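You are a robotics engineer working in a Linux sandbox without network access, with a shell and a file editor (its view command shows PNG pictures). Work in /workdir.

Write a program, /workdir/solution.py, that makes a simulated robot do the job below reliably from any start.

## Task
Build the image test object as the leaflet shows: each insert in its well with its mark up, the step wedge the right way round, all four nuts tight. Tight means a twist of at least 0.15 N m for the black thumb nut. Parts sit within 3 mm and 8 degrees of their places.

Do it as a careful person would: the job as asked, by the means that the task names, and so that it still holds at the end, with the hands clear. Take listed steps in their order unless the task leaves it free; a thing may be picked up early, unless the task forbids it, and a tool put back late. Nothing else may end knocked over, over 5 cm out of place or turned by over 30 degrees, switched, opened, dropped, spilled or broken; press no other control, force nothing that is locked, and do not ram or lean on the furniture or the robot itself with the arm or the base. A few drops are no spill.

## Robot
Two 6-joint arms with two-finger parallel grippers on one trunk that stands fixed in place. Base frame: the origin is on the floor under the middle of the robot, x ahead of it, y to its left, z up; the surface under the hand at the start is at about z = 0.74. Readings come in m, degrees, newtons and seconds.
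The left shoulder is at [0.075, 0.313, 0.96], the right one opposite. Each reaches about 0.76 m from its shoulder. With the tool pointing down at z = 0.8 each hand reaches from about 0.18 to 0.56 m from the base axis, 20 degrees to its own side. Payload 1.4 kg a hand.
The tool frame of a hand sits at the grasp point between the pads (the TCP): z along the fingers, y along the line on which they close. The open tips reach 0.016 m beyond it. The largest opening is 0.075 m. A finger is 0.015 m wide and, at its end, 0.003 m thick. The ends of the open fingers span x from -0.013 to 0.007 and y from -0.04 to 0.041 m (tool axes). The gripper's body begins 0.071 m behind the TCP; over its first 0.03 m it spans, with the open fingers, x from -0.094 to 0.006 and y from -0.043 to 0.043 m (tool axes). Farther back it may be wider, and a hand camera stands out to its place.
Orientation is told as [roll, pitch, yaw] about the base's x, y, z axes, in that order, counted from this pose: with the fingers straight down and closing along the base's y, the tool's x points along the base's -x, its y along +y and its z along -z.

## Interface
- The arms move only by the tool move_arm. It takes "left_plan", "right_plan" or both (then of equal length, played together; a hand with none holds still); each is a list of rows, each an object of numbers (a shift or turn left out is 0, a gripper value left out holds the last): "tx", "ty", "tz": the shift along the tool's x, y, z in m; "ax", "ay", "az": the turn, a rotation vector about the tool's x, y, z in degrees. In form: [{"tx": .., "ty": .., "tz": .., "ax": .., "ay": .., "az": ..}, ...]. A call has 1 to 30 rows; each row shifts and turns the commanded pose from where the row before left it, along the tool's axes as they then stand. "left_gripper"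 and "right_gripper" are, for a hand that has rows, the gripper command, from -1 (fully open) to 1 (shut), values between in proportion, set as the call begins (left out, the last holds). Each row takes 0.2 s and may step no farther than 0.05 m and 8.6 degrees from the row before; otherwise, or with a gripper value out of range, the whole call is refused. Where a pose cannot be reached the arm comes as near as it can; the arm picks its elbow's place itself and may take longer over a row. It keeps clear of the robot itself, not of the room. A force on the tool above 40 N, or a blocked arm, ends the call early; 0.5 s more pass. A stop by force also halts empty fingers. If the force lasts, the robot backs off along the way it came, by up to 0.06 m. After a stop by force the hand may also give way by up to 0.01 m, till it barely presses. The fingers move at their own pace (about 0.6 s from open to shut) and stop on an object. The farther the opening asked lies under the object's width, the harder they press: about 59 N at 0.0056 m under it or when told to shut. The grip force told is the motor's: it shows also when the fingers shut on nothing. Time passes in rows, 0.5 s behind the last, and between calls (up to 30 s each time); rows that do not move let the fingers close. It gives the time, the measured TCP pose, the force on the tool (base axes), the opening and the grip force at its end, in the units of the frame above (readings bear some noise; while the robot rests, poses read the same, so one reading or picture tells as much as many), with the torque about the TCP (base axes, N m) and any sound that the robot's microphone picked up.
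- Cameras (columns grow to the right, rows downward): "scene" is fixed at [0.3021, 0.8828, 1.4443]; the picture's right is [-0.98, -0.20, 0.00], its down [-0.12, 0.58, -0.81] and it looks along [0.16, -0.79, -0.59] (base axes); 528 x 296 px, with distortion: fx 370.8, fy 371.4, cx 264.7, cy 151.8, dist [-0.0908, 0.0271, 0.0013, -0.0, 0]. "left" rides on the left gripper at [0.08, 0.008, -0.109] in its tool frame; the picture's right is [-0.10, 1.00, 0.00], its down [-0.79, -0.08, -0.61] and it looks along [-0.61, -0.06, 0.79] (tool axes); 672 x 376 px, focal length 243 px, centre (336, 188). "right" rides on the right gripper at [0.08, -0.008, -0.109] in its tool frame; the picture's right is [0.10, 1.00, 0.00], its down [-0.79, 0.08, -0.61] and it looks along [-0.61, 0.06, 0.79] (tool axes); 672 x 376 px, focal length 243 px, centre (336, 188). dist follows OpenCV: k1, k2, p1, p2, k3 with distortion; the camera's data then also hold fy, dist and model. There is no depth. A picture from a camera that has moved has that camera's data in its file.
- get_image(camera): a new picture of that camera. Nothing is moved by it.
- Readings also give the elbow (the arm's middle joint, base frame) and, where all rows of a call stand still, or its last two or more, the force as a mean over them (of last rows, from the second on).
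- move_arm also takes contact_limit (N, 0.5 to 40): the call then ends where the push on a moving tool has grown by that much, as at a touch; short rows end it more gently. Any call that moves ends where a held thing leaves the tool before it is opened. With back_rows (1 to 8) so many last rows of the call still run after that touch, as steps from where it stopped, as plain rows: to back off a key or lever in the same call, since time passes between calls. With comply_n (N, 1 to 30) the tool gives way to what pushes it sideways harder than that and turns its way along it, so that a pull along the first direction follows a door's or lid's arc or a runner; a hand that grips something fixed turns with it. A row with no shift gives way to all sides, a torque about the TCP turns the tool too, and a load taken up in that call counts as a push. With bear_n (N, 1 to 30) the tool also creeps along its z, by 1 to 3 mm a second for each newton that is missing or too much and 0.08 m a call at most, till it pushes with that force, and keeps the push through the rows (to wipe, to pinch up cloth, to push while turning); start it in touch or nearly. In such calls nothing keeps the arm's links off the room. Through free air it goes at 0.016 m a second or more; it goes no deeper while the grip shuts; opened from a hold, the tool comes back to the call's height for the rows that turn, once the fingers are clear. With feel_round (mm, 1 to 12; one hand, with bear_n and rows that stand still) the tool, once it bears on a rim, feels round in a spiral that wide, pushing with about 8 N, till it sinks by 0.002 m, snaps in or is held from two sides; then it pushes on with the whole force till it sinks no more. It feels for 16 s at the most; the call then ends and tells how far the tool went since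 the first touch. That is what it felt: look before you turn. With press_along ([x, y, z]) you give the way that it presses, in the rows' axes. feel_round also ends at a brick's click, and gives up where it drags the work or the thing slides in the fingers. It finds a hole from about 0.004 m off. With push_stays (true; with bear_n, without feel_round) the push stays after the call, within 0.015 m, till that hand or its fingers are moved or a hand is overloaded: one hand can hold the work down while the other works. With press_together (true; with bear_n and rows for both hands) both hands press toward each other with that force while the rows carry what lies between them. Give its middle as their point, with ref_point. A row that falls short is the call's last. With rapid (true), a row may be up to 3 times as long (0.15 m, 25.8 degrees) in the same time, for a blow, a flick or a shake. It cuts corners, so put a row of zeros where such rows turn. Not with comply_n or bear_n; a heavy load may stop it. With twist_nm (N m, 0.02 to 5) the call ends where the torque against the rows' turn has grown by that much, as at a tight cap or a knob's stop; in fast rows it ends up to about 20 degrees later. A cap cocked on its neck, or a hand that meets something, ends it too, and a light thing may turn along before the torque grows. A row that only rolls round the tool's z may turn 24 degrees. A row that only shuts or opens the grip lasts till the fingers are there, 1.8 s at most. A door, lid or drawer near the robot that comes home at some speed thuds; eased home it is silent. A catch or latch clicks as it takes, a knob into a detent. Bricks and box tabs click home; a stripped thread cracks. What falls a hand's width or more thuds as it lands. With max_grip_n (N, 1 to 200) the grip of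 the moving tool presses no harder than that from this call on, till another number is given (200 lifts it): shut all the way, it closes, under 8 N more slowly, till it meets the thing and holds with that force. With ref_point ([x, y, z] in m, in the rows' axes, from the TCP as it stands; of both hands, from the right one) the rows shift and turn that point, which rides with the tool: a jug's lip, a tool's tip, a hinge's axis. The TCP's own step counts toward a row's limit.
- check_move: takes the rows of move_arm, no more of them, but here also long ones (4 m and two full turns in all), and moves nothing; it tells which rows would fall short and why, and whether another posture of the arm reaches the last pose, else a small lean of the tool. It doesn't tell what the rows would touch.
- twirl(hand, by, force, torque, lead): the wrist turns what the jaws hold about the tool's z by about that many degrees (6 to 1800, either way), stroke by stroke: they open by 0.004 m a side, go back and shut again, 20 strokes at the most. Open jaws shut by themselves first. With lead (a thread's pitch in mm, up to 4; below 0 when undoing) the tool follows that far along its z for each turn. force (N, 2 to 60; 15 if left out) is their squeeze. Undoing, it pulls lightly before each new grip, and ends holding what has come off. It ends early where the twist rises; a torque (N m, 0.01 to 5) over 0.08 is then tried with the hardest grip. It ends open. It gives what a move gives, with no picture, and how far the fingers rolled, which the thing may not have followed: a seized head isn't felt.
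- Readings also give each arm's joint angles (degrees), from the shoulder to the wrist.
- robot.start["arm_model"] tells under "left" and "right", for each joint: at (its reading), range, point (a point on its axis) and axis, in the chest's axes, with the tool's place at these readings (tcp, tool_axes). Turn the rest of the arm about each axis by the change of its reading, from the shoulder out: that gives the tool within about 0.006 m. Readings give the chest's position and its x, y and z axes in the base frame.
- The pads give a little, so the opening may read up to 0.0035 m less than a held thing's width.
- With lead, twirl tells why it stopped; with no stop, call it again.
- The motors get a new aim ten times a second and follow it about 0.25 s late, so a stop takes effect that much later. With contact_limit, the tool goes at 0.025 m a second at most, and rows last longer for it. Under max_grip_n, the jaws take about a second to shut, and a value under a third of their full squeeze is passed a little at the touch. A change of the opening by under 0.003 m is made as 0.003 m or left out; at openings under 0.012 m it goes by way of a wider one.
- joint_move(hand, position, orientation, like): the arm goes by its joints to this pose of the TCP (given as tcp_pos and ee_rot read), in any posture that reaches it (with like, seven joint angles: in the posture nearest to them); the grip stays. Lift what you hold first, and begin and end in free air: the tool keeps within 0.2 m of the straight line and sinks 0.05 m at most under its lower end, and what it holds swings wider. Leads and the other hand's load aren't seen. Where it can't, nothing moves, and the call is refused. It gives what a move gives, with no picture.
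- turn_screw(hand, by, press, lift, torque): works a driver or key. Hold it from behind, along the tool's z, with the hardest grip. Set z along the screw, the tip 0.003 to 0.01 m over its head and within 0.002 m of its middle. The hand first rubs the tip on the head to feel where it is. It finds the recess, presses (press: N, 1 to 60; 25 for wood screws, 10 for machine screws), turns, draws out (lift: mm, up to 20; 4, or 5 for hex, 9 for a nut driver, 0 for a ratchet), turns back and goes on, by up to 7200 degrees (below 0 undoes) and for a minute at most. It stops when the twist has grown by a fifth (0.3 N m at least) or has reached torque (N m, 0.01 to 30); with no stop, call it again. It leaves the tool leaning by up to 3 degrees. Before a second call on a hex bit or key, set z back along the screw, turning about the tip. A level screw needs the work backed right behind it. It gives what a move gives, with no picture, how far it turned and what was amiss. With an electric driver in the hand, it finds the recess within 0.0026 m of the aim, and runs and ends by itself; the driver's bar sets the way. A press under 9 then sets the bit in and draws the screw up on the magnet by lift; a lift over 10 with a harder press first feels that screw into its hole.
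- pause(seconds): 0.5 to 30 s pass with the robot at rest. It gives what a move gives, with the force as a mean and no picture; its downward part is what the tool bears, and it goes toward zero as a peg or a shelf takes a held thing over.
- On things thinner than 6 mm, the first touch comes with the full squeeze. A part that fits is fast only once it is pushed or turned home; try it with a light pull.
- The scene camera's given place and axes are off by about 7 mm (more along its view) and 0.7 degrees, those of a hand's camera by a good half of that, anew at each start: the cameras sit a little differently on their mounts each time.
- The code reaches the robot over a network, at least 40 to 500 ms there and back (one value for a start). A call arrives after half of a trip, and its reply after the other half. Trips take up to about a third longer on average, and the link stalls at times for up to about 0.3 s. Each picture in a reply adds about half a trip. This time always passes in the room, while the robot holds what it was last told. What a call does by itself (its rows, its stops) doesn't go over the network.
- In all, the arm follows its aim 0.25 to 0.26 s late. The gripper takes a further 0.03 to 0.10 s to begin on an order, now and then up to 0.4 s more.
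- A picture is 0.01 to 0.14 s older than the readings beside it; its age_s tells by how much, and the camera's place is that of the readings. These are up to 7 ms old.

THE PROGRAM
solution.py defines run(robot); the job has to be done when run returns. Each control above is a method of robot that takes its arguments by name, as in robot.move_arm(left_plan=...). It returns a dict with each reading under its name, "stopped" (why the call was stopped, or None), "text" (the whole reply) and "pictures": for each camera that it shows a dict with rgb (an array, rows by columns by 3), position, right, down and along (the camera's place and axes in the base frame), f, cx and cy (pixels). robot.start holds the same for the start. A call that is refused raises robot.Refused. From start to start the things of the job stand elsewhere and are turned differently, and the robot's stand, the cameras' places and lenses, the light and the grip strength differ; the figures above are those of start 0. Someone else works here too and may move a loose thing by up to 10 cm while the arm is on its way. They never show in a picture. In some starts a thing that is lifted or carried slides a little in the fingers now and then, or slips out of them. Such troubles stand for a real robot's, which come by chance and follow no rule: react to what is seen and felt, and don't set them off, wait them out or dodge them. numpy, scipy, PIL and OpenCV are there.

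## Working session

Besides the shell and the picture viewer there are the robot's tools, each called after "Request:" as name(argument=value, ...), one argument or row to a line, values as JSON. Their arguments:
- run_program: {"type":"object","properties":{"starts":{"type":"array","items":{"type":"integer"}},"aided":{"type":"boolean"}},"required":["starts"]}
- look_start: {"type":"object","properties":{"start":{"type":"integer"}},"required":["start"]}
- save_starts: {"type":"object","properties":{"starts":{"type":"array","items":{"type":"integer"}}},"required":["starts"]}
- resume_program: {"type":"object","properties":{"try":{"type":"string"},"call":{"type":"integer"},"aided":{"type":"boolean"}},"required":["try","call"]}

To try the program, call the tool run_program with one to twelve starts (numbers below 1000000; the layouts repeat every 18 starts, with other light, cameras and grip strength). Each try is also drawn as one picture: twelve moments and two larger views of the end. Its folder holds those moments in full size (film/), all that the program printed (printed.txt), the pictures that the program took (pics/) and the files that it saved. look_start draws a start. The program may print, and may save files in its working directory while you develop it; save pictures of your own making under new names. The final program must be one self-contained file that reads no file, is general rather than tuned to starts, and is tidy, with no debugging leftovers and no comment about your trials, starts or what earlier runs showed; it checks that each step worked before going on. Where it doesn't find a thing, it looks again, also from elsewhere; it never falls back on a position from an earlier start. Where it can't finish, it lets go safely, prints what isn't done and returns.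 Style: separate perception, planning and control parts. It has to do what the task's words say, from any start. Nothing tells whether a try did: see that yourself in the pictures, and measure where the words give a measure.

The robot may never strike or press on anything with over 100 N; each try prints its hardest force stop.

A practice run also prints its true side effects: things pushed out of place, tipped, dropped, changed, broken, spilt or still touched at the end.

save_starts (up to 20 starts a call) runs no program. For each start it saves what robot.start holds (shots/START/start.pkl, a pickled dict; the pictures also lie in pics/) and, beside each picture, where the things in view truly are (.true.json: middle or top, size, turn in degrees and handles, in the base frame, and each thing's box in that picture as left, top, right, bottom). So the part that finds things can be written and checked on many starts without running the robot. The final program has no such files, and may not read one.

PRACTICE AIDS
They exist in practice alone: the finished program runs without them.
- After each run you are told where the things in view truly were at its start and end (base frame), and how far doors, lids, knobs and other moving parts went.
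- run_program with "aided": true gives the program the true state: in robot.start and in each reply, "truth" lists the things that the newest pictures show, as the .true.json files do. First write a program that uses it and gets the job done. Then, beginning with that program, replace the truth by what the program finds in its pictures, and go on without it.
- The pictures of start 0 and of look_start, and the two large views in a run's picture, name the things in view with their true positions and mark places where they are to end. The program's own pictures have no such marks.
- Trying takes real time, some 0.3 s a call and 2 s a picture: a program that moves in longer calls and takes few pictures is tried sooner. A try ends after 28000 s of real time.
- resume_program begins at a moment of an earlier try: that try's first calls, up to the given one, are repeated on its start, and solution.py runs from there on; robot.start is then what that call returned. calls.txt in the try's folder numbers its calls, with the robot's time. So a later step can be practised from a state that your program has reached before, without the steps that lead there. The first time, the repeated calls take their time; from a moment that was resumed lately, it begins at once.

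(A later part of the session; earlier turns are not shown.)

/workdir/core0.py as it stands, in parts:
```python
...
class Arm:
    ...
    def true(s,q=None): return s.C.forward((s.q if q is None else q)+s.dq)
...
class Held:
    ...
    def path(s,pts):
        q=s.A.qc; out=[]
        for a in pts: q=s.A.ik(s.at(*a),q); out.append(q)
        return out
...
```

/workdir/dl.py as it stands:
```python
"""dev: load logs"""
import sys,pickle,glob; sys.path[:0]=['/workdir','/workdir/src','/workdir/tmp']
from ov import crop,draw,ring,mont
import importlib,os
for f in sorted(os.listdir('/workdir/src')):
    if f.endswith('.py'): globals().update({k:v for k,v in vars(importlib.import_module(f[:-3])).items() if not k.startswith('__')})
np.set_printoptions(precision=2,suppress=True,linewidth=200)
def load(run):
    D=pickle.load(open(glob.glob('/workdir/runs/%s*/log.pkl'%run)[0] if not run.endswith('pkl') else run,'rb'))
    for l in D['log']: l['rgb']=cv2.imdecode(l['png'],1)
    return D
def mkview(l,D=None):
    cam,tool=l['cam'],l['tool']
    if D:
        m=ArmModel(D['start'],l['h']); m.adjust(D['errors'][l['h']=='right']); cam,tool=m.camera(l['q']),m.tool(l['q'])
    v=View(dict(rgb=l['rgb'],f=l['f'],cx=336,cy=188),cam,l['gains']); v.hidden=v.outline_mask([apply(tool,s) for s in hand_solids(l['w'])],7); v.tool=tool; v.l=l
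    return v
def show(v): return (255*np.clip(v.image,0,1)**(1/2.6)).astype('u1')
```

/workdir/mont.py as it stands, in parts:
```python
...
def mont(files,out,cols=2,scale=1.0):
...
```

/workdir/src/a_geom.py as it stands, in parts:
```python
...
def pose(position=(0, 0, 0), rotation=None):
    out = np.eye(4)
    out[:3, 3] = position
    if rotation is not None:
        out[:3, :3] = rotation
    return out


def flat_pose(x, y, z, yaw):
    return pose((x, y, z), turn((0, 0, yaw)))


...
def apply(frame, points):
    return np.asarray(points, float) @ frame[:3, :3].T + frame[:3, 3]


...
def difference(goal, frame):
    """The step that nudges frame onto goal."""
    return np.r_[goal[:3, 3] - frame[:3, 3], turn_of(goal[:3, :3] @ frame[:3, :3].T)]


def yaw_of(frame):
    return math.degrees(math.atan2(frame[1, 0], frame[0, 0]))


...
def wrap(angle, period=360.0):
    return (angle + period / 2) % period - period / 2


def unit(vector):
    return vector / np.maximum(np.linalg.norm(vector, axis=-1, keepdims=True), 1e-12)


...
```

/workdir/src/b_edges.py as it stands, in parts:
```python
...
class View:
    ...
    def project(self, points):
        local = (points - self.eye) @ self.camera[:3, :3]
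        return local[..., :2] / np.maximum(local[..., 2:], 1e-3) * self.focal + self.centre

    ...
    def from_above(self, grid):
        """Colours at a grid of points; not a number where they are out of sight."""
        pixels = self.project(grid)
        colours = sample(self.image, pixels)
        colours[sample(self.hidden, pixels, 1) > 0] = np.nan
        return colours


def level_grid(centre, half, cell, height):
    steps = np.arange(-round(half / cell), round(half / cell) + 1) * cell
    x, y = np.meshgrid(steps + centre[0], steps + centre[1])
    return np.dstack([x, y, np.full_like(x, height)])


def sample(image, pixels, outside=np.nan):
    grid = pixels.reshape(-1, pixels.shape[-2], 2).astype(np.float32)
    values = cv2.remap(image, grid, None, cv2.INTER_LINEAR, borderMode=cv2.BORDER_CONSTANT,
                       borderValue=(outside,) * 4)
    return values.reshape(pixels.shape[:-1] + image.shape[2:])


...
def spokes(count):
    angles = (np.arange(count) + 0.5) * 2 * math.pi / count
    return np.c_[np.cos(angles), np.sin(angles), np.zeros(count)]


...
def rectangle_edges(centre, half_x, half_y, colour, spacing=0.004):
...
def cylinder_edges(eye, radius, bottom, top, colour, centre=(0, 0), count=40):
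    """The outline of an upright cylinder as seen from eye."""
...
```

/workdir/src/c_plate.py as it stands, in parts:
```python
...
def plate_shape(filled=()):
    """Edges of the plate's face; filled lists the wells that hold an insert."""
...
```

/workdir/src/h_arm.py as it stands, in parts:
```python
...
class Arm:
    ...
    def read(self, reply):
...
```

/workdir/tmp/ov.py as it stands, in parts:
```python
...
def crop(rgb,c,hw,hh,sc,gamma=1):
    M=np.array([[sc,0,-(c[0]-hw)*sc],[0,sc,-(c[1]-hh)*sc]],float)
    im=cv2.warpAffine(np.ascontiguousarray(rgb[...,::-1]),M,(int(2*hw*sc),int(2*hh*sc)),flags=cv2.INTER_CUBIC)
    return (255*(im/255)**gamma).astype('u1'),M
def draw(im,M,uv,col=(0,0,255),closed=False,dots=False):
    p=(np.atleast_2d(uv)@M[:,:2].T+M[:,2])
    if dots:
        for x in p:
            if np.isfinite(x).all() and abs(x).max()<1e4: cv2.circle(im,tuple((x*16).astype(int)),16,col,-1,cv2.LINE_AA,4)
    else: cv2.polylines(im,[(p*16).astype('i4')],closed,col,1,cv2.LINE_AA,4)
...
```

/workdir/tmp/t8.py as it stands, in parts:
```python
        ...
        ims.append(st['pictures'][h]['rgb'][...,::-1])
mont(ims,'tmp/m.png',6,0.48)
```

```bash
cd /workdir; cat tmp/ov.py mont.py; cat core0.py; ls runs; python3 -c "
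import json;d=json.load(open('shots/0/pics/000_scene.true.json'));print(json.dumps(d)[:3000])"; nproc
```

```text
import sys; sys.path[:0]=['/workdir','/workdir/src']
import pickle,cv2,numpy as np
from a_geom import *
from mont import mont
def proj(T,X): Y=apply(inverse(T),X); return Y[...,:2]/Y[...,2:]*243.3+[335.5,187.5]
def back(T,uv,z):
    r=np.c_[(np.atleast_2d(uv)-[335.5,187.5])/243.3,np.ones(len(np.atleast_2d(uv)))]@T[:3,:3].T; return T[:3,3]+r*((z-T[2,3])/r[:,2:])
def crop(rgb,c,hw,hh,sc,gamma=1):
    M=np.array([[sc,0,-(c[0]-hw)*sc],[0,sc,-(c[1]-hh)*sc]],float)
    im=cv2.warpAffine(np.ascontiguousarray(rgb[...,::-1]),M,(int(2*hw*sc),int(2*hh*sc)),flags=cv2.INTER_CUBIC)
    return (255*(im/255)**gamma).astype('u1'),M
def draw(im,M,uv,col=(0,0,255),closed=False,dots=False):
    p=(np.atleast_2d(uv)@M[:,:2].T+M[:,2])
    if dots:
        for x in p:
            if np.isfinite(x).all() and abs(x).max()<1e4: cv2.circle(im,tuple((x*16).astype(int)),16,col,-1,cv2.LINE_AA,4)
    else: cv2.polylines(im,[(p*16).astype('i4')],closed,col,1,cv2.LINE_AA,4)
def ring(c,r,n=48):
    a=np.arange(n)*2*np.pi/n; return np.array(c)+r*np.c_[np.cos(a),np.sin(a),0*a]
import sys,cv2,numpy as np
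def mont(files,out,cols=2,scale=1.0):
    ims=[]
    for f in files:
        im=cv2.imread(f) if isinstance(f,str) else f.copy()
        im=cv2.resize(im,None,fx=scale,fy=scale,interpolation=cv2.INTER_CUBIC if scale>1 else cv2.INTER_AREA)
        if isinstance(f,str): cv2.putText(im,f.split('/')[-1][:-4],(3,14),0,0.5,(0,255,255),1)
        ims.append(im)
    h=max(i.shape[0] for i in ims); w=max(i.shape[1] for i in ims)
    ims=[cv2.copyMakeBorder(i,0,h-i.shape[0],0,w-i.shape[1],0) for i in ims]
    while len(ims)%cols: ims.append(np.zeros_like(ims[0]))
    cv2.imwrite(out,np.vstack([np.hstack(ims[i:i+cols]) for i in range(0,len(ims),cols)]))
if __name__=='__main__':
    mont(sys.argv[4:],sys.argv[1],int(sys.argv[2]),float(sys.argv[3]))
# quick experimental core
import sys,pickle; sys.path[:0]=['/workdir','/workdir/src','/workdir/tmp']
from a_geom import *
import vis, fit1
np.set_printoptions(precision=2,suppress=True,linewidth=200)
TOP=0.760
class Arm:
    def __init__(s,robot,h):
        s.r=robot; s.h=h; s.C=Chain(robot.start,h); s.read(robot.start); s.cmd=s.reading.copy(); s.qc=s.q.copy()
        pic=robot.start['pictures'][h]
        s.mount0=inverse(s.reading)@pose(pic['position'],orthonormal(np.array([pic['right'],pic['down'],pic['along']]).T))
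        s.mount=s.mount0.copy(); s.dq=np.zeros(6); s.obs=[]; s.base=s.C.points[0]; s.log=[]; s.side=1 if h=='left' else -1; s.sync()
    def read(s,d):
        s.d=d; h=s.h; r,p,y=d[h+'_ee_rot']
        s.reading=pose(d[h+'_tcp_pos'],turn((0,0,y))@turn((0,p,0))@turn((r,0,0))@TOOL_DOWN)
        q=np.array(d[h+'_joint angles'])[JOINTS]; T,J=s.C.jacobian(q); w=np.array([1e3]*3+[1]*3)
        A=np.vstack([J*w[:,None],np.eye(6)]); s.q=q+np.linalg.lstsq(A,np.r_[difference(s.reading,T)*w,np.zeros(6)],rcond=None)[0]
        s.w=d[h+'_grip_width']; s.F=np.array(d[h+'_contact_force']); return d
    def true(s,q=None): return s.C.forward((s.q if q is None else q)+s.dq)
    def az(s,p): return bearing(np.array(p)[:2]-s.base[:2])
    def ik(s,T,seed=None):
        if seed is None:
            az=s.az(T[:3,3]); seed=np.array([-s.side*az,45,65,60,90,s.side*wrap(bearing(-T[:3,0])-az)*1.0])
        q=s.C.solve(T,seed+s.dq)
        if q is None: return None
        q=q-s.dq
        if (q<s.C.limits[:,0]+1).any() or (q>s.C.limits[:,1]-1).any() or q[2]<18: return None
        return q
    lead=np.zeros(6); LAG=np.array([[-.35,-.72,-.5,-.3,-.45,-.45],[.2,.65,.25,.42,.45,.4]])
    def ff(s,qs,relax=True):
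        out=[]; q0=s.qc; mid=s.LAG.mean(0); half=(s.LAG[1]-s.LAG[0])/2; ld=s.lead.copy()
        for q in qs:
            d=q-q0; ld=np.where(abs(d)>0.01,np.sign(d),ld); out.append(q+mid+half*ld); q0=q
        if relax: out+=[out[-1],qs[-1]+mid]; ld=ld*0
        s.lead=ld; return out
    def sync(s):
        from scipy.spatial.transform import Rotation as Rot
        r=s.C.forward(s.q); e=np.round(Rot.from_matrix(r[:3,:3]@TOOL_DOWN).as_euler('xyz',degrees=True),1); p=np.round(r[:3,3],4); s.qc=s.q.copy()
        s.read(s.r.joint_move(hand=s.h,position=list(map(float,p)),orientation=list(map(float,e)),like=list(s.d[s.h+'_joint angles'])))
        s.cmd=pose(p,turn((0,0,e[2]))@turn((0,e[1],0))@turn((e[0],0,0))@TOOL_DOWN); s.lead=np.zeros(6)
    def play(s,qs,grip=None,ff=True,relax=True,**kw):
        rows=[];cm=s.cmd
        for q in (s.ff(qs,relax) if ff else qs):
            T=s.C.forward(q); D=inverse(cm)@T; a=np.round(turn_of(D[:3,:3]),2); t=np.round(D[:3,3],4); cm=cm@pose(t,turn(a))
            rows.append(dict(zip(('tx','ty','tz','ax','ay','az'),map(float,np.r_[t,a]))))
        while rows:
            k={s.h+'_plan':rows[:30]}; rows=rows[30:]
            if grip is not None: k[s.h+'_gripper']=float(grip)
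            s.read(s.r.move_arm(**k,**kw))
            if s.d['stopped'] or 'out of reach' in s.d['text']:
                print('STOP',s.d['stopped'],[l for l in s.d['text'].split('\n') if 'reach' in l]); s.cmd=s.reading.copy(); s.qc=s.q.copy(); return False
        s.cmd=cm; s.qc=np.array(qs[-1]); return True
    def fine(s,T,step=0.003,**kw):
        s.qc=s.q.copy(); return s.line(T,step=step,ang=2,**kw)
    def jpath(s,q,q0=None,step=0.033,ang=5.5):
        q0=s.qc if q0 is None else q0; n=max(1,int(np.abs(q-q0).max()/12))
        while True:
            qs=[q0+(q-q0)*(i+1)/n for i in range(n)]; Ts=[s.C.forward(x) for x in [q0]+qs]
            d=np.array([difference(a,b) for a,b in zip(Ts[1:],Ts)])
            if np.linalg.norm(d[:,:3],axis=1).max()<=step and np.linalg.norm(d[:,3:],axis=1).max()<=ang: return qs
            n+=1
    def lpath(s,T,q0=None,step=0.02,ang=5):
        q=s.qc if q0 is None else q0; T0=s.true(q); d=difference(T,T0)
        n=max(1,int(np.ceil(max(np.linalg.norm(d[:3])/step,np.linalg.norm(d[3:])/ang)))); qs=[]
        for i in range(n):
            q=s.ik(nudged(T0,d*(i+1)/n),q); assert q is not None,'unreachable'; qs.append(q)
        return qs
    def goq(s,q,**kw): return s.play(s.jpath(np.array(q,float)),**kw)
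    def go(s,T,**kw):
        q=s.ik(T); assert q is not None,('unreachable',T[:3,3]); return s.goq(q,**kw)
    def line(s,T,step=0.02,ang=5,**kw): return s.play(s.lpath(T,step=step,ang=ang),**kw)
    def grip(s,w,**kw): return s.play([s.qc],grip=np.clip(1-2*w/0.075,-1,1),**kw)
    def look(s,tag=''):
        d=s.r.get_image(camera=s.h); pic=d['pictures'][s.h]; s.truth=d.get('truth'); cam=vis.Cam(pic); T=s.true()@s.mount; cam.c=T[:3,3]; cam.R=T[:3,:3]
        s.log.append(dict(tag=tag,h=s.h,q=s.q,qc=s.qc,w=s.w,rgb=pic['rgb'],cam=T,tool=s.true(),truth=s.truth,d=s.d)); return cam
    def see_plate(s,P,coarse=True,tag='plate',keep=True):
        cam=s.look(tag); x,y,a,sc=P[0,3],P[1,3],yaw_of(P),1
        if coarse: v,a,x,y,sc=fit1.locate(cam,P[:3,3],yaw_of(P))
        Rz=turn((0,0,a)); cam.c=Rz.T@(cam.c-[x,y,TOP])/sc; cam.R=Rz.T@cam.R
        sel,e,n,rr=fit1.fit(cam,fit1.G); T=pose(cam.c,cam.R); good=(abs(rr)<0.5).sum()
        if good>120 and keep: s.obs.append((s.q,T,s.epoch))
        if good<=120: print('poor fit',good)
        s.log[-1]['pnp']=T; return T
    epoch=0
    def calibrate(s):
        eps=sorted({e for _,_,e in s.obs}); P0={}
        for q,T,e in s.obs: W=s.true(q)@s.mount@inverse(T); P0[e]=np.array([W[0,3],W[1,3],yaw_of(W)])
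        def un(x): return x[:6],nudged(s.mount0,x[6:12]*np.array([1e-3]*3+[1]*3)),{e:flat_pose(P0[e][0]+x[12+3*i]*1e-3,P0[e][1]+x[13+3*i]*1e-3,TOP,P0[e][2]+x[14+3*i]) for i,e in enumerate(eps)}
        def res(x):
            dq,m,P=un(x); mi=inverse(m)
            return np.r_[np.concatenate([difference(P[e]@T@mi,s.C.forward(q+dq))*np.array([1e3]*3+[6]*3) for q,T,e in s.obs]),x[:6]/[.3,1,1,3,3,1],x[6:12]/[2.5,2.5,2.5,.5,.5,.5]]
        r=least_squares(res,np.zeros(12+3*len(eps)),loss='soft_l1',f_scale=2); s.dq,s.mount,P=un(r.x); s.plate=P[eps[-1]]
        print(s.h,'cal',r.x[:12],'rms',r.fun[:-12].reshape(-1,6).std(0),'plate',s.plate[:3,3]*1e3,round(yaw_of(s.plate),2))
    def view_pose(s,c,yaw,tilt,h):
        T=tool_pose((0,0,0),yaw,tilt); look=T[:3,:3]@[-0.33,0,0.94]; cam=c-look*(h/-look[2])
        return shifted(T,cam-T[:3,:3]@s.mount[:3,3])
    def selfcal(s,P):
        az=s.az(P[:3,3])
        for dy,t,h in [(0,15,.2),(-50,15,.2),(-85,5,.19),(-30,25,.16),(30,5,.22),(85,5,.19),(50,20,.18),(0,28,.2)]:
            q=s.ik(s.view_pose(P[:3,3],az+dy,t,h))
            if q is None: continue
            s.goq(q); s.see_plate(P)
        s.calibrate()
    def park(s): s.goq([-20,15,90,70,90,0])
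    def show(s,tag=''): print(tag,'t',s.d['clock'],'true',s.true()[:3,3]*1e3,'cmd-true',difference(s.true(s.qc),s.true())*np.array([1e3]*3+[1]*3),'F',s.F,'T',s.d[s.h+'_wrist_torque'],'w',s.w,s.d[s.h+'_gripper_force'],s.d['stopped'])
def truth(T,name): return [t for t in T if name in t['name']]
def plate_truth(T):
    t=truth(T,'pink')[0]; return flat_pose(*t['centre'][:2],TOP,t['yaw'])
def save(*arms): pickle.dump([l for a in arms for l in a.log],open('log.pkl','wb'))
BAND=np.array([0.6,1.0,0.8,0.7,0.7,0.6])
def dither(A,T):
    q=A.ik(T,A.qc); A.play([q+BAND*1.3*(1-i/20)*(-1)**(i//2) for i in range(21)],ff=False); A.lead=np.zeros(6)
def near(A,name,p):
    c=[t for t in truth(A.truth,name)]
    if not c: return None
    t=min(c,key=lambda t:np.linalg.norm(np.array(t['centre'])[:2]-np.array(p)[:2])); return t['centre'],t['yaw'],t['tilt']
def resync(A): A.cmd=A.reading.copy(); A.qc=A.q.copy()

import b_edges
from b_edges import *
b_edges.GAMMA=2.6
def view(A,l=None):
    l=l or A.log[-1]; return View(dict(rgb=l['rgb'],f=243.3,cx=336,cy=188),l['cam'])
class Held:
    def __init__(s,A,G,W): s.A,s.G,s.W=A,G,W
    def rel(s): D=inverse(s.W)@s.A.true()@s.G; return np.r_[D[:3,3]*1e3]
    def at(s,x,y,z,rx=0,ry=0,rz=0): return s.W@pose(np.array([x,y,z])*1e-3,turn((rx,ry,rz)))@inverse(s.G)
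    def path(s,pts):
        q=s.A.qc; out=[]
        for a in pts: q=s.A.ik(s.at(*a),q); out.append(q)
        return out
    def spiral(s,x,y,z,r0=2,r1=9,n=21):
        k=np.arange(n+7); an=k*2*np.pi/7; r=np.r_[np.linspace(r0,r1,n),np.linspace(r1,0,7)]
        s.A.play(s.path([(x+r[i]*np.cos(an[i]),y+r[i]*np.sin(an[i]),z) for i in k]))
def touchcal(A,P):
    p=min([apply(P,[sx*.084,0,0]) for sx in (1,-1)],key=lambda p:np.linalg.norm(p[:2]-A.base[:2])); T=tool_pose(p+[0,0,.016],A.az(p),0)
    A.go(shifted(T,[0,0,.03]),grip=1); A.line(shifted(T,[0,0,-.012]),step=.004); dz=A.true()[2,3]-T[2,3]; print('touch',dz*1e3,A.F); A.line(shifted(T,[0,0,.05])); return dz
def state(A): return {k:v for k,v in A.__dict__.items() if k not in('r','log')}
002_start1
003_start0
004_start0
005_start3
006_start3
007_start3
008_start3
009_start3
010_start3
011_start3
012_start3
013_start3
014_start12
014_start4
014_start5
014_start7
{"time_s": 0.0, "things": [{"name": "pink insert plate", "centre": [0.534, 0.039, 0.766], "size": [0.2, 0.135, 0.051], "yaw": 111.0, "tilt": 0, "foot_top_z": [0.74, 0.791], "box": [219, 140, 268, 197]}, {"name": "blue fibre insert", "centre": [0.545, 0.29, 0.758], "size": [0.022, 0.022, 0.028], "yaw": -90.0, "tilt": 0, "foot_top_z": [0.744, 0.772], "box": [211, 223, 221, 237]}, {"name": "yellow speck insert", "centre": [0.649, 0.356, 0.758], "size": [0.022, 0.022, 0.028], "yaw": -90.0, "tilt": 0, "foot_top_z": [0.744, 0.772], "box": [160, 237, 171, 251]}, {"name": "green mass insert", "centre": [0.597, 0.224, 0.758], "size": [0.022, 0.022, 0.028], "yaw": -90.0, "tilt": 0, "foot_top_z": [0.744, 0.772], "box": [199, 201, 209, 215]}, {"name": "green mass insert", "centre": [0.649, 0.29, 0.758], "size": [0.022, 0.022, 0.028], "yaw": -90.0, "tilt": 0, "foot_top_z": [0.744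, 0.772], "box": [171, 217, 182, 231]}, {"name": "blue fibre insert", "centre": [0.597, 0.356, 0.758], "size": [0.022, 0.022, 0.028], "yaw": -90.0, "tilt": 0, "foot_top_z": [0.744, 0.772], "box": [181, 240, 192, 255]}, {"name": "yellow speck insert", "centre": [0.545, 0.224, 0.758], "size": [0.022, 0.022, 0.028], "yaw": -90.0, "tilt": 0, "foot_top_z": [0.744, 0.772], "box": [219, 204, 228, 218]}, {"name": "yellow speck insert", "centre": [0.597, 0.29, 0.758], "size": [0.022, 0.022, 0.028], "yaw": -90.0, "tilt": 0, "foot_top_z": [0.744, 0.772], "box": [191, 220, 201, 233]}, {"name": "green mass insert", "centre": [0.545, 0.356, 0.758], "size": [0.022, 0.022, 0.028], "yaw": -90.0, "tilt": 0, "foot_top_z": [0.744, 0.772], "box": [202, 244, 213, 258]}, {"name": "blue fibre insert", "centre": [0.649, 0.224, 0.758], "size": [0.022, 0.022, 0.028], "yaw": -90.0, "tilt": 0, "foot_top_z": [0.744, 0.772], "box": [181, 199, 191, 212]}, {"name": "step wedge", "centre": [0.441, 0.254, 0.758], "size": [0.016, 0.072, 0.028], "yaw": 0.0, "tilt": 0, "foot_top_z": [0.744, 0.772], "box": [254, 215, 266, 241]}, {"name": "clear cover plate", "centre": [0.545, -0.176, 0.753], "size": [0.2, 0.135, 0.019], "yaw": 0.0, "tilt": 0, "foot_top_z": [0.744, 0.763], "box": [224, 119, 288, 146]}, {"name": "red contrast plug", "centre": [0.282, -0.231, 0.751], "size": [0.024, 0.024, 0.022], "yaw": 0.0, "tilt": 0, "foot_top_z": [0.74, 0.762]}, {"name": "white spacer", "centre": [0.493, 0.356, 0.753], "size": [0.016, 0.016, 0.018], "yaw": -90.0, "tilt": 0, "foot_top_z": [0.744, 0.762], "box": [226, 251, 233, 261]}, {"name": "white spacer", "centre": [0.493, 0.29, 0.753], "size": [0.016, 0.016, 0.018], "yaw": -90.0, "tilt": 0, "foot_top_z": [0.744, 0.762], "box": [233, 229, 240, 240]}, {"name": "white spacer",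 "centre": [0.493, 0.224, 0.753], "size": [0.016, 0.016, 0.018], "yaw": -90.0, "tilt": 0, "foot_top_z": [0.744, 0.762], "box": [239, 211, 246, 220]}]}
2
```

View /workdir/start0/pics/000_scene.png

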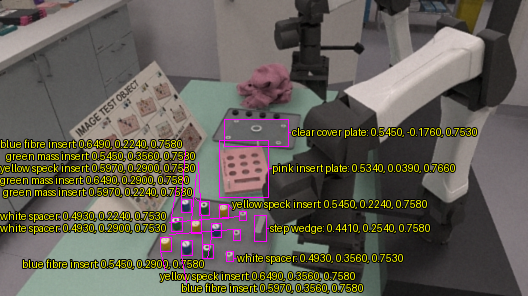

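```bash
cd /workdir; cat > tmp/a1.py <<'E'
from dl import *
D=load('014_start4'); ims=[]
for i,l in enumerate(D['log']):
    v=mkview(l,D); print(i,l['h'],v.eye,len(l['truth']))
    if i in (0,5,6,7,14,15,16,17): ims.append(cv2.putText(np.ascontiguousarray(show(v)[...,::-1]),str(i),(5,20),0,.7,(0,255,255),2))
mont(ims,'tmp/m.png',2)
T={}
for l in D['log']:
    for t in l['truth']: T[(t['name'],tuple(t['centre']))]=t['yaw']
for k in sorted(T): print(k,T[k])
print(D['errors'])
E
python3 -c "import sys; sys.path.insert(0,'/workdir'); exec(open('tmp/a1.py').read())"
```

```text
0 left [0.34 0.03 1.03] 16
1 left [0.41 0.09 0.95] 16
2 left [0.42 0.13 0.91] 16
3 left [0.42 0.18 0.96] 16
4 left [0.47 0.18 0.93] 16
5 left [0.23 0.17 1.02] 16
6 left [0.43 0.26 1.  ] 16
7 left [0.51 0.16 0.95] 16
8 left [0.44 0.3  0.92] 16
9 left [0.44 0.2  0.92] 16
10 right [ 0.34 -0.03  1.03] 16
11 right [0.31 0.07 0.91] 16
12 right [ 0.4  -0.04  0.96] 16
13 right [ 0.23 -0.17  1.02] 16
14 right [ 0.43 -0.26  1.  ] 16
15 right [ 0.53 -0.36  0.95] 16
16 right [ 0.43 -0.21  0.92] 16
17 right [ 0.46 -0.3   0.92] 16
('blue fibre insert', (0.545, 0.39, 0.758)) -90.0
('blue fibre insert', (0.597, 0.456, 0.758)) -90.0
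('blue fibre insert', (0.649, 0.324, 0.758)) -90.0
('clear cover plate', (0.556, -0.079, 0.753)) -4.0
('green mass insert', (0.545, 0.456, 0.758)) -90.0
('green mass insert', (0.597, 0.324, 0.758)) -90.0
('green mass insert', (0.649, 0.39, 0.758)) -90.0
('pink insert plate', (0.463, 0.134, 0.766)) 98.0
('red contrast plug', (0.35, -0.17, 0.751)) -40.0
('step wedge', (0.441, 0.354, 0.758)) 0.0
('white spacer', (0.493, 0.324, 0.753)) -90.0
('white spacer', (0.493, 0.39, 0.753)) -90.0
('white spacer', (0.493, 0.456, 0.753)) -90.0
('white spacer', (0.532, 0.364, 0.753)) -59.0
('yellow speck insert', (0.545, 0.324, 0.758)) -90.0
('yellow speck insert', (0.597, 0.39, 0.758)) -90.0
('yellow speck insert', (0.649, 0.456, 0.758)) -90.0
[array([-0.18,  0.04,  0.28, -0.88, -2.05, -1.4 , -0.  ,  0.  ,  0.  , -0.01,  0.  ,  0.  , -0.05,  0.05, -0.04]), array([-0.19, -0.02,  1.11, -0.85,  0.12, -2.57,  0.  , -0.  , -0.  , -0.  ,  0.  ,  0.  , -0.01, -0.37, -0.45])]
```

View /workdir/tmp/m.png

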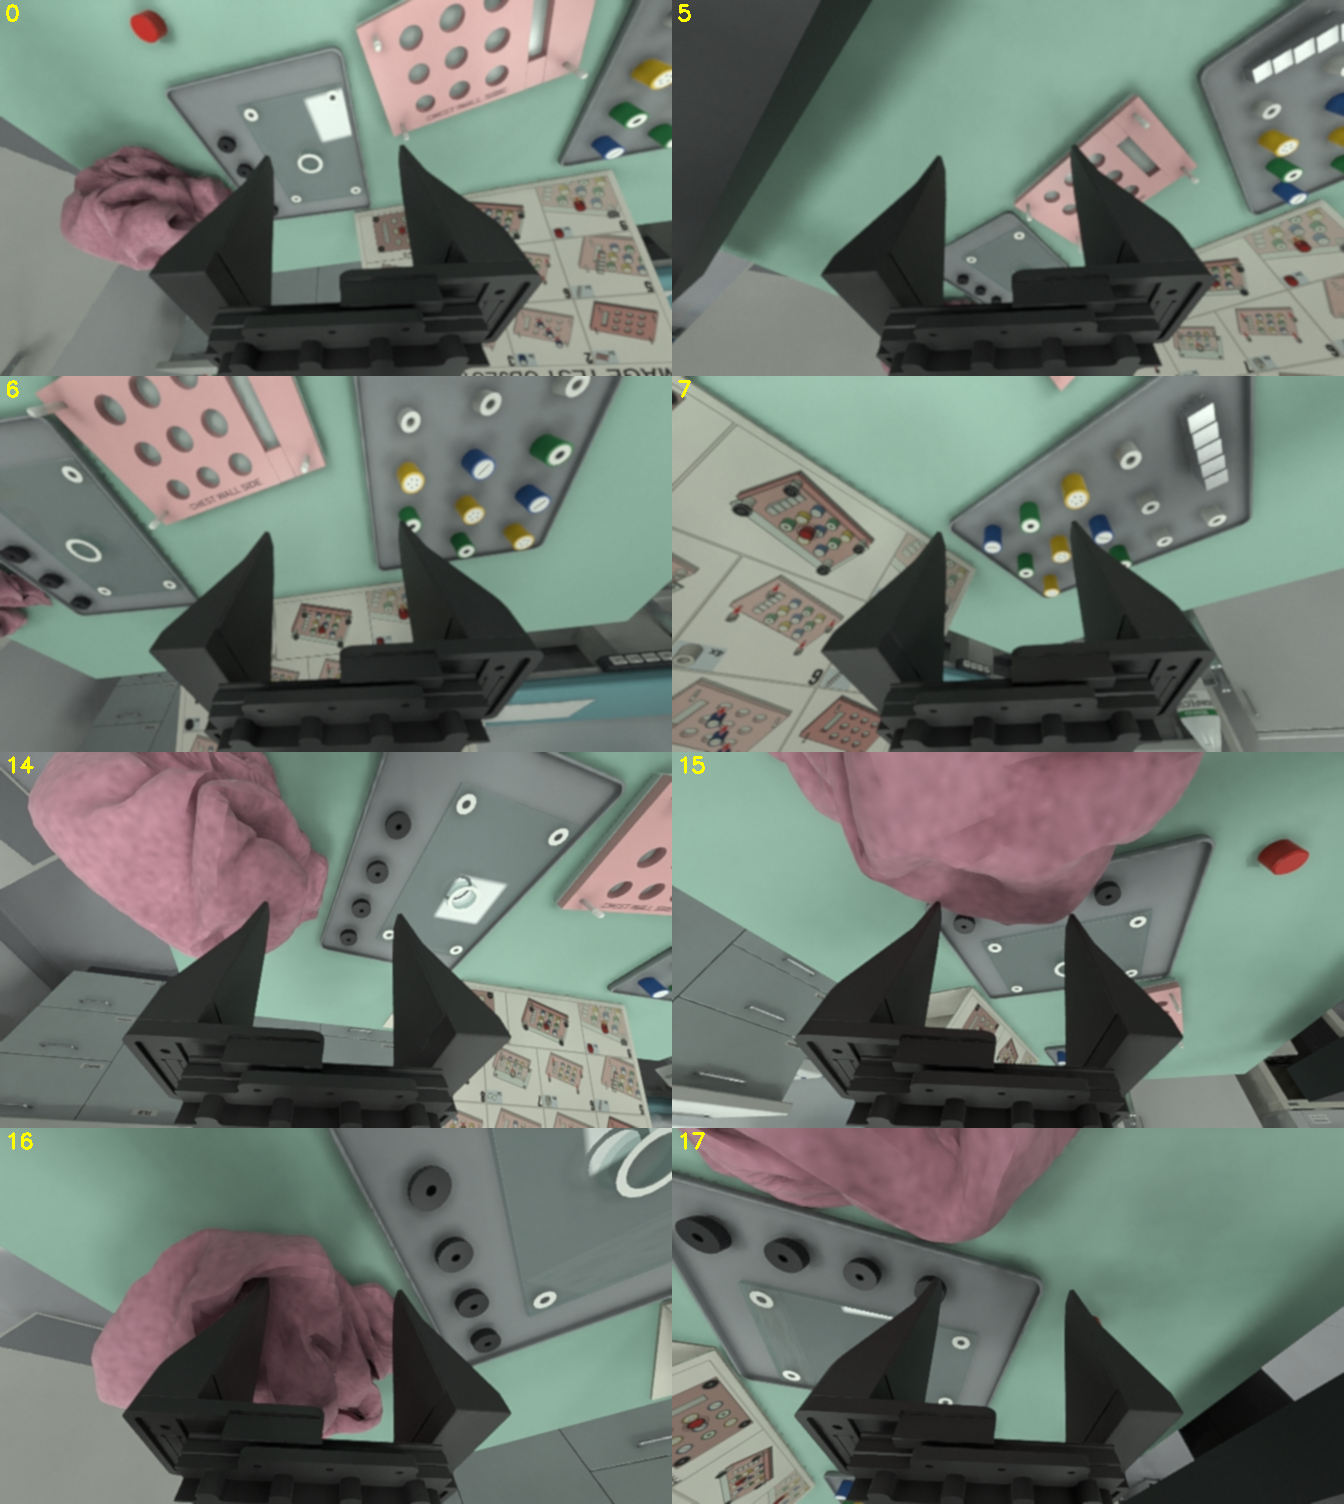

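```bash
cd /workdir; cat > r <<'E'
#!/bin/sh
cd /workdir; python3 -c "import sys; sys.path.insert(0,'/workdir'); sys.argv=sys.argv[1:]; exec(open('tmp/'+sys.argv[0]+'.py').read())" "$@"
E
chmod +x r; cat > tmp/a2.py <<'E'
from dl import *
ims=[]
for s in (4,5,7,12):
    D=load('014_start%d'%s)
    T={}
    for l in D['log']:
        for t in l['truth']: T[t['name']]=t
    c=np.array(T['step wedge']['centre'])
    for i,l in enumerate(D['log']):
        v=mkview(l,D); p=v.project(c)
        if l['h']=='left' and 40<p[0]<632 and 20<p[1]<300 and not v.hidden[int(p[1]),int(p[0])]:
            d=np.linalg.norm(v.eye-c); sc=d*17
            im,M=crop(show(v),p,110/sc,110/sc,sc); im=cv2.resize(im,(220,220))
            ims.append(cv2.putText(im,'%d:%d'%(s,i),(5,20),0,.5,(0,255,255),1))
mont(ims,'tmp/m.png',6)
E
./r a2
```

```text
(no output)
```

View /workdir/tmp/m.png

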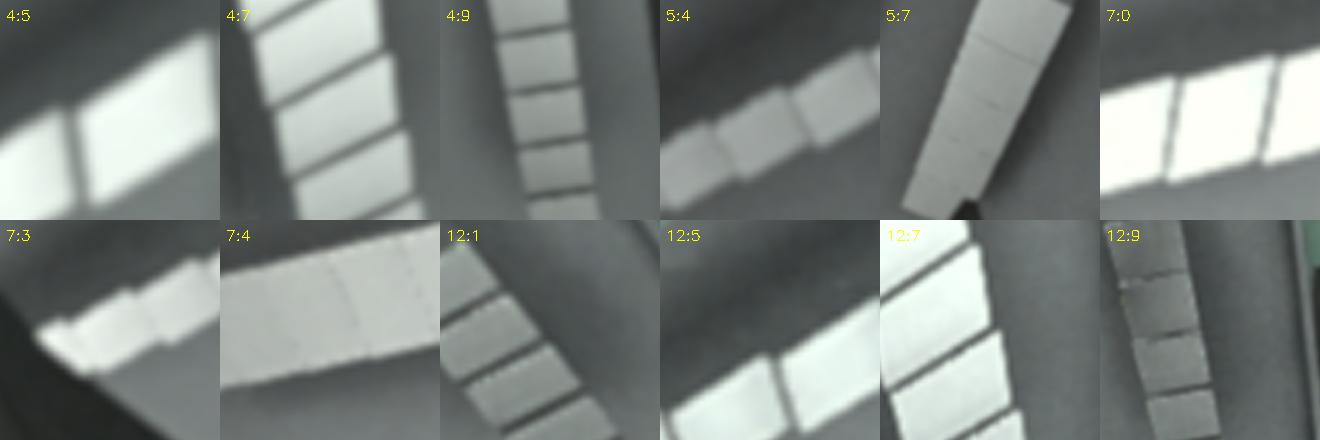

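```bash
cd /workdir; cat > tmp/a2.py <<'E'
from dl import *
ims=[]
V=[]
for s in (4,5,7,12):
    D=load('014_start%d'%s)
    T={}
    for l in D['log']:
        for t in l['truth']: T[t['name']]=t
    c=np.array(T['step wedge']['centre']); vs=[]
    for i,l in enumerate(D['log']):
        v=mkview(l,D); p=v.project(c); v.i=i
        if l['h']=='left' and 40<p[0]<632 and 20<p[1]<300 and not v.hidden[int(p[1]),int(p[0])]: vs.append(v)
    def treads(hs): return lambda eye: np.vstack([rectangle_edges((0,(k-2)*.0144,h-.014),.008,.0072,(.33,.33,.33),.002) for k,h in enumerate(hs)])
    res=[]
    for lo in (.008,.010,.012,.014,.016,.018,.02):
        hs=np.linspace(lo,.028,5); fs=[Fit([v],treads(hs),pose(c),[.004,.004,.001,.1,.1,2]) for v in vs]; res.append(sum(f.support for f in fs))
    print(s,np.round(res))
    hs=np.linspace(.014,.028,5)
    for v in vs:
        f=Fit([v],treads(hs),pose(c),[.004,.004,.001,.1,.1,2]); print(v.i,difference(f.pose,pose(c))[:3]*1e3,round(f.quality,2))
        d=np.linalg.norm(v.eye-c); sc=d*17; p=v.project(c)
        im,M=crop(show(v),p,130/sc*2.0,130/sc*2.0,sc/2); im,M=crop(show(v),p,110/sc*1.5,110/sc*1.5,sc); 
        draw(im,M,v.project(apply(f.pose,treads(hs)(0)[:,:3])),dots=True)
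        ims.append(cv2.putText(cv2.resize(im,(330,330)),'%d:%d'%(s,v.i),(5,20),0,.5,(0,255,255),1))
mont(ims,'tmp/m.png',4)
E
./r a2
```

```text
4 [164. 188. 234. 267. 281. 250. 208.]
5 [ 1.66  0.49 -2.09] 0.82
7 [ 0.78 -1.77 -2.92] 0.86
9 [ 0.98 -2.11 -3.15] 0.86
5 [129. 128. 134. 132. 139. 127. 125.]
4 [-0.94 -4.34 -0.78] 0.71
7 [-2.17  0.09 -1.25] 0.54
7 [174. 183. 189. 199. 207. 198. 179.]
0 [ 0.09 -0.62 -1.94] 0.93
3 [-4.6   0.8  -0.62] 0.67
4 [-3.61  2.36 -0.61] 0.52
12 [ 72. 105. 151. 168. 169. 175. 149.]
1 [-3.45  2.12 -0.  ] 0.18
5 [10.73  4.92 -2.37] 0.93
7 [-2.24  2.66 -0.07] 0.26
9 [-3.99  1.49 -0.02] 0.19
```

View /workdir/tmp/m.png

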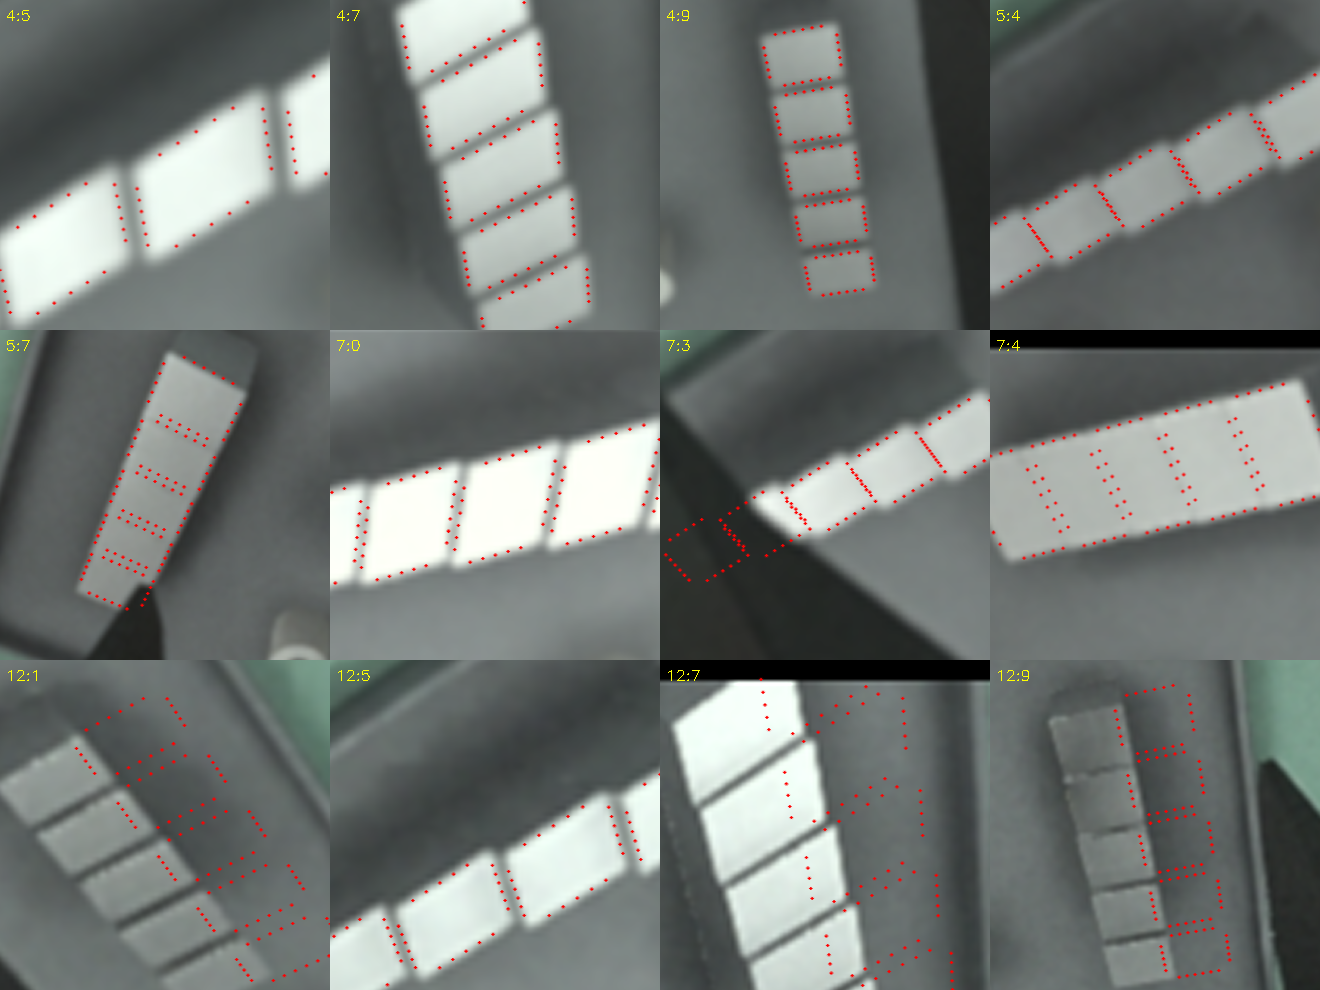

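```bash
cd /workdir; cat > tmp/a3.py <<'E'
from dl import *
import collections
for s in (4,5,7,12):
    D=load('014_start%d'%s); T={}
    for l in D['log']:
        for t in l['truth']: T[(t['name'],tuple(t['centre']))]=t
    V=[mkview(l,D) for l in D['log']]
    P=[t for k,t in T.items() if 'pink' in k[0]][0]
    f=Fit(V[:3],plate_shape(),flat_pose(*P['centre'][:2],.76,P['yaw']),[.01,.01,.001,.1,.1,2],(14,12,9,6,4,2,2)); sh=f.pose[:3,3]-[*P['centre'][:2],.76]
    print('start',s,'shift',sh*1e3,wrap(yaw_of(f.pose)-P['yaw']),f.quality, V[0].l['gains'],V[-1].l['gains'])
    C=collections.defaultdict(list); E=[]
    for (n,c),t in T.items():
        dark={'blue':(-.5,-.5,0),'yell':(0,0,-1),'gree':(-1,0,0),'red ':(0,-1,0)}.get(n[:4])
        c=np.array(c)+sh*(1,1,0); r,h=t['size'][0]/2,t['size'][2]/2
        for v in V:
            p=v.project(c)
            if not(20<p[0]<650 and 20<p[1]<300) or v.hidden[int(p[1]),int(p[0])] or np.linalg.norm(v.eye-c)>.33: continue
            if dark:
                f=Fit([v],lambda e:cylinder_edges(e,r,-h,h,dark),pose(c),[.004,.004,.0003,.1,.1,.1])
                if f.quality<.7: continue
                E.append(f.pose[:3,3]-c); c2=f.pose[:3,3]; u=unit((v.eye-c2)*(1,1,0))
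                if np.linalg.norm((v.eye-c2)[:2])>.08: C[n[:5]+' side'].append(sample(v.image,v.project(c2+u*r)[None,None])[0,0])
                C[n[:5]+' top'].append(np.median(sample(v.image,v.project(c2+h*UP+.0065*spokes(12))[None])[0],0))
                if n[0]!='r': C['tray'].append(np.nanmedian(sample(v.image,v.project(c2-h*UP+.022*spokes(12))[None])[0],0))
            elif 'spacer' in n:
                C['sp top'].append(np.percentile(sample(v.image,v.project(c+h*UP+.006*spokes(12))[None])[0],80,axis=0))
            elif 'pink' in n: C['plate'].append(np.nanmedian(sample(v.image,v.project(c*(1,1,0)+.76*UP+.06*spokes(12))[None])[0],0))
    for v in V:
        g=v.from_above(level_grid((.4,0),.25,.01,.74)).reshape(-1,3); g=g[np.isfinite(g).all(1)]; g=g[g[:,1]>1.5*g[:,0]]
        if len(g)>50: C['table'].append(np.median(g,0))
    print('err mm',np.mean(E,0)*1e3,np.std(E,0)*1e3,len(E))
    for k in sorted(C):
        a=np.array(C[k]); a=a[np.isfinite(a).all(1)]; sh_=a/a.sum(1,keepdims=True); print('  %-11s'%k,len(a),'lum',np.percentile(a.mean(1),[5,50,95]),'shares',np.median(sh_,0),sh_.std(0))
E
./r a3
```

```text
start 4 shift [-0.25 -4.09  0.74] 0.5585201698007438 0.525 [0.98 1.05 0.95] [0.88 1.06 1.02]
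err mm [-1.29 -0.27 -0.05] [0.74 1.08 0.07] 3
  green side  1 lum [0.02 0.02 0.02] shares [0.05 0.79 0.16] [0. 0. 0.]
  green top   1 lum [0.52 0.52 0.52] shares [0.31 0.38 0.31] [0. 0. 0.]
  plate       8 lum [0.23 0.33 0.42] shares [0.44 0.29 0.27] [0.02 0.01 0.01]
  red c side  1 lum [0.02 0.02 0.02] shares [0.88 0.08 0.05] [0. 0. 0.]
  red c top   1 lum [0.12 0.12 0.12] shares [0.75 0.14 0.12] [0. 0. 0.]
  sp top      11 lum [0.06 0.38 0.63] shares [0.32 0.36 0.31] [0.08 0.04 0.12]
  table       17 lum [0.17 0.25 0.33] shares [0.24 0.44 0.33] [0. 0. 0.]
  tray        2 lum [0.07 0.08 0.09] shares [0.29 0.4  0.31] [0.04 0.05 0.01]
  yello side  1 lum [0.06 0.06 0.06] shares [0.59 0.4  0.01] [0. 0. 0.]
  yello top   1 lum [0.52 0.52 0.52] shares [0.35 0.37 0.28] [0. 0. 0.]
start 5 shift [-0.74 -3.68  0.63] -1.195123318878018 0.7554969217238346 [0.79 1.05 1.15] [0.83 1.04 1.1 ]
err mm [ 0.55 -0.52 -0.05] [2.56 1.93 0.18] 13
  blue  side  4 lum [0.03 0.04 0.04] shares [0.04 0.21 0.75] [0.01 0.   0.01]
  blue  top   4 lum [0.45 0.57 0.69] shares [0.32 0.35 0.33] [0.   0.   0.01]
  green side  8 lum [0.01 0.02 0.03] shares [0.06 0.78 0.16] [0.01 0.01 0.01]
  green top   8 lum [0.23 0.51 0.66] shares [0.33 0.36 0.32] [0.01 0.   0.  ]
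  plate       9 lum [0.14 0.2  0.24] shares [0.45 0.29 0.27] [0.03 0.02 0.02]
  sp top      11 lum [0.28 0.48 0.6 ] shares [0.33 0.36 0.32] [0. 0. 0.]
  table       18 lum [0.14 0.17 0.24] shares [0.24 0.44 0.33] [0. 0. 0.]
  tray        13 lum [0.06 0.11 0.14] shares [0.31 0.35 0.34] [0.01 0.01 0.01]
  yello side  1 lum [0.06 0.06 0.06] shares [0.61 0.38 0.01] [0. 0. 0.]
  yello top   1 lum [0.48 0.48 0.48] shares [0.35 0.36 0.29] [0. 0. 0.]
start 7 shift [-1.96 -1.52  0.03] -0.13445199307312805 0.6083733282743289 [1.   1.05 0.94] [1.03 1.02 0.96]
err mm [-1.03  1.41 -0.06] [2.01 2.14 0.16] 14
  blue  side  4 lum [0.01 0.02 0.02] shares [0.04 0.21 0.75] [0.01 0.01 0.01]
  blue  top   4 lum [0.37 0.47 0.57] shares [0.33 0.35 0.32] [0. 0. 0.]
  green side  7 lum [0.01 0.01 0.02] shares [0.05 0.78 0.16] [0.01 0.02 0.01]
  green top   7 lum [0.44 0.48 0.68] shares [0.33 0.36 0.31] [0. 0. 0.]
  plate       9 lum [0.21 0.27 0.44] shares [0.46 0.28 0.26] [0.02 0.01 0.01]
  sp top      9 lum [0.21 0.46 0.53] shares [0.33 0.36 0.31] [0. 0. 0.]
  table       17 lum [0.16 0.19 0.29] shares [0.24 0.44 0.33] [0. 0. 0.]
  tray        14 lum [0.06 0.1  0.13] shares [0.31 0.35 0.34] [0.01 0.   0.01]
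  yello side  3 lum [0.03 0.05 0.07] shares [0.61 0.38 0.01] [0.01 0.01 0.  ]
  yello top   3 lum [0.43 0.48 0.5 ] shares [0.36 0.36 0.29] [0.   0.   0.01]
start 12 shift [14.29  3.24 -0.27] 1.2927253057250425 0.7519150392284318 [0.93 1.07 0.96] [1.05 1.08 0.88]
err mm [-3.69  2.85 -0.02] [1.04 1.08 0.15] 11
  blue  side  4 lum [0.03 0.03 0.03] shares [0.04 0.21 0.75] [0.   0.01 0.01]
  blue  top   4 lum [0.44 0.74 0.8 ] shares [0.31 0.36 0.33] [0. 0. 0.]
  green side  6 lum [0.01 0.02 0.03] shares [0.05 0.78 0.17] [0.01 0.01 0.01]
  green top   6 lum [0.61 0.71 0.9 ] shares [0.32 0.37 0.31] [0. 0. 0.]
  plate       9 lum [0.14 0.31 0.4 ] shares [0.46 0.28 0.26] [0.03 0.02 0.02]
  sp top      14 lum [0.25 0.44 0.68] shares [0.32 0.36 0.32] [0. 0. 0.]
  table       17 lum [0.09 0.23 0.35] shares [0.23 0.44 0.33] [0. 0. 0.]
  tray        11 lum [0.09 0.14 0.17] shares [0.3  0.36 0.34] [0.01 0.01 0.02]
  yello side  1 lum [0.06 0.06 0.06] shares [0.59 0.4  0.01] [0. 0. 0.]
  yello top   1 lum [0.56 0.56 0.56] shares [0.35 0.37 0.28] [0. 0. 0.]
```

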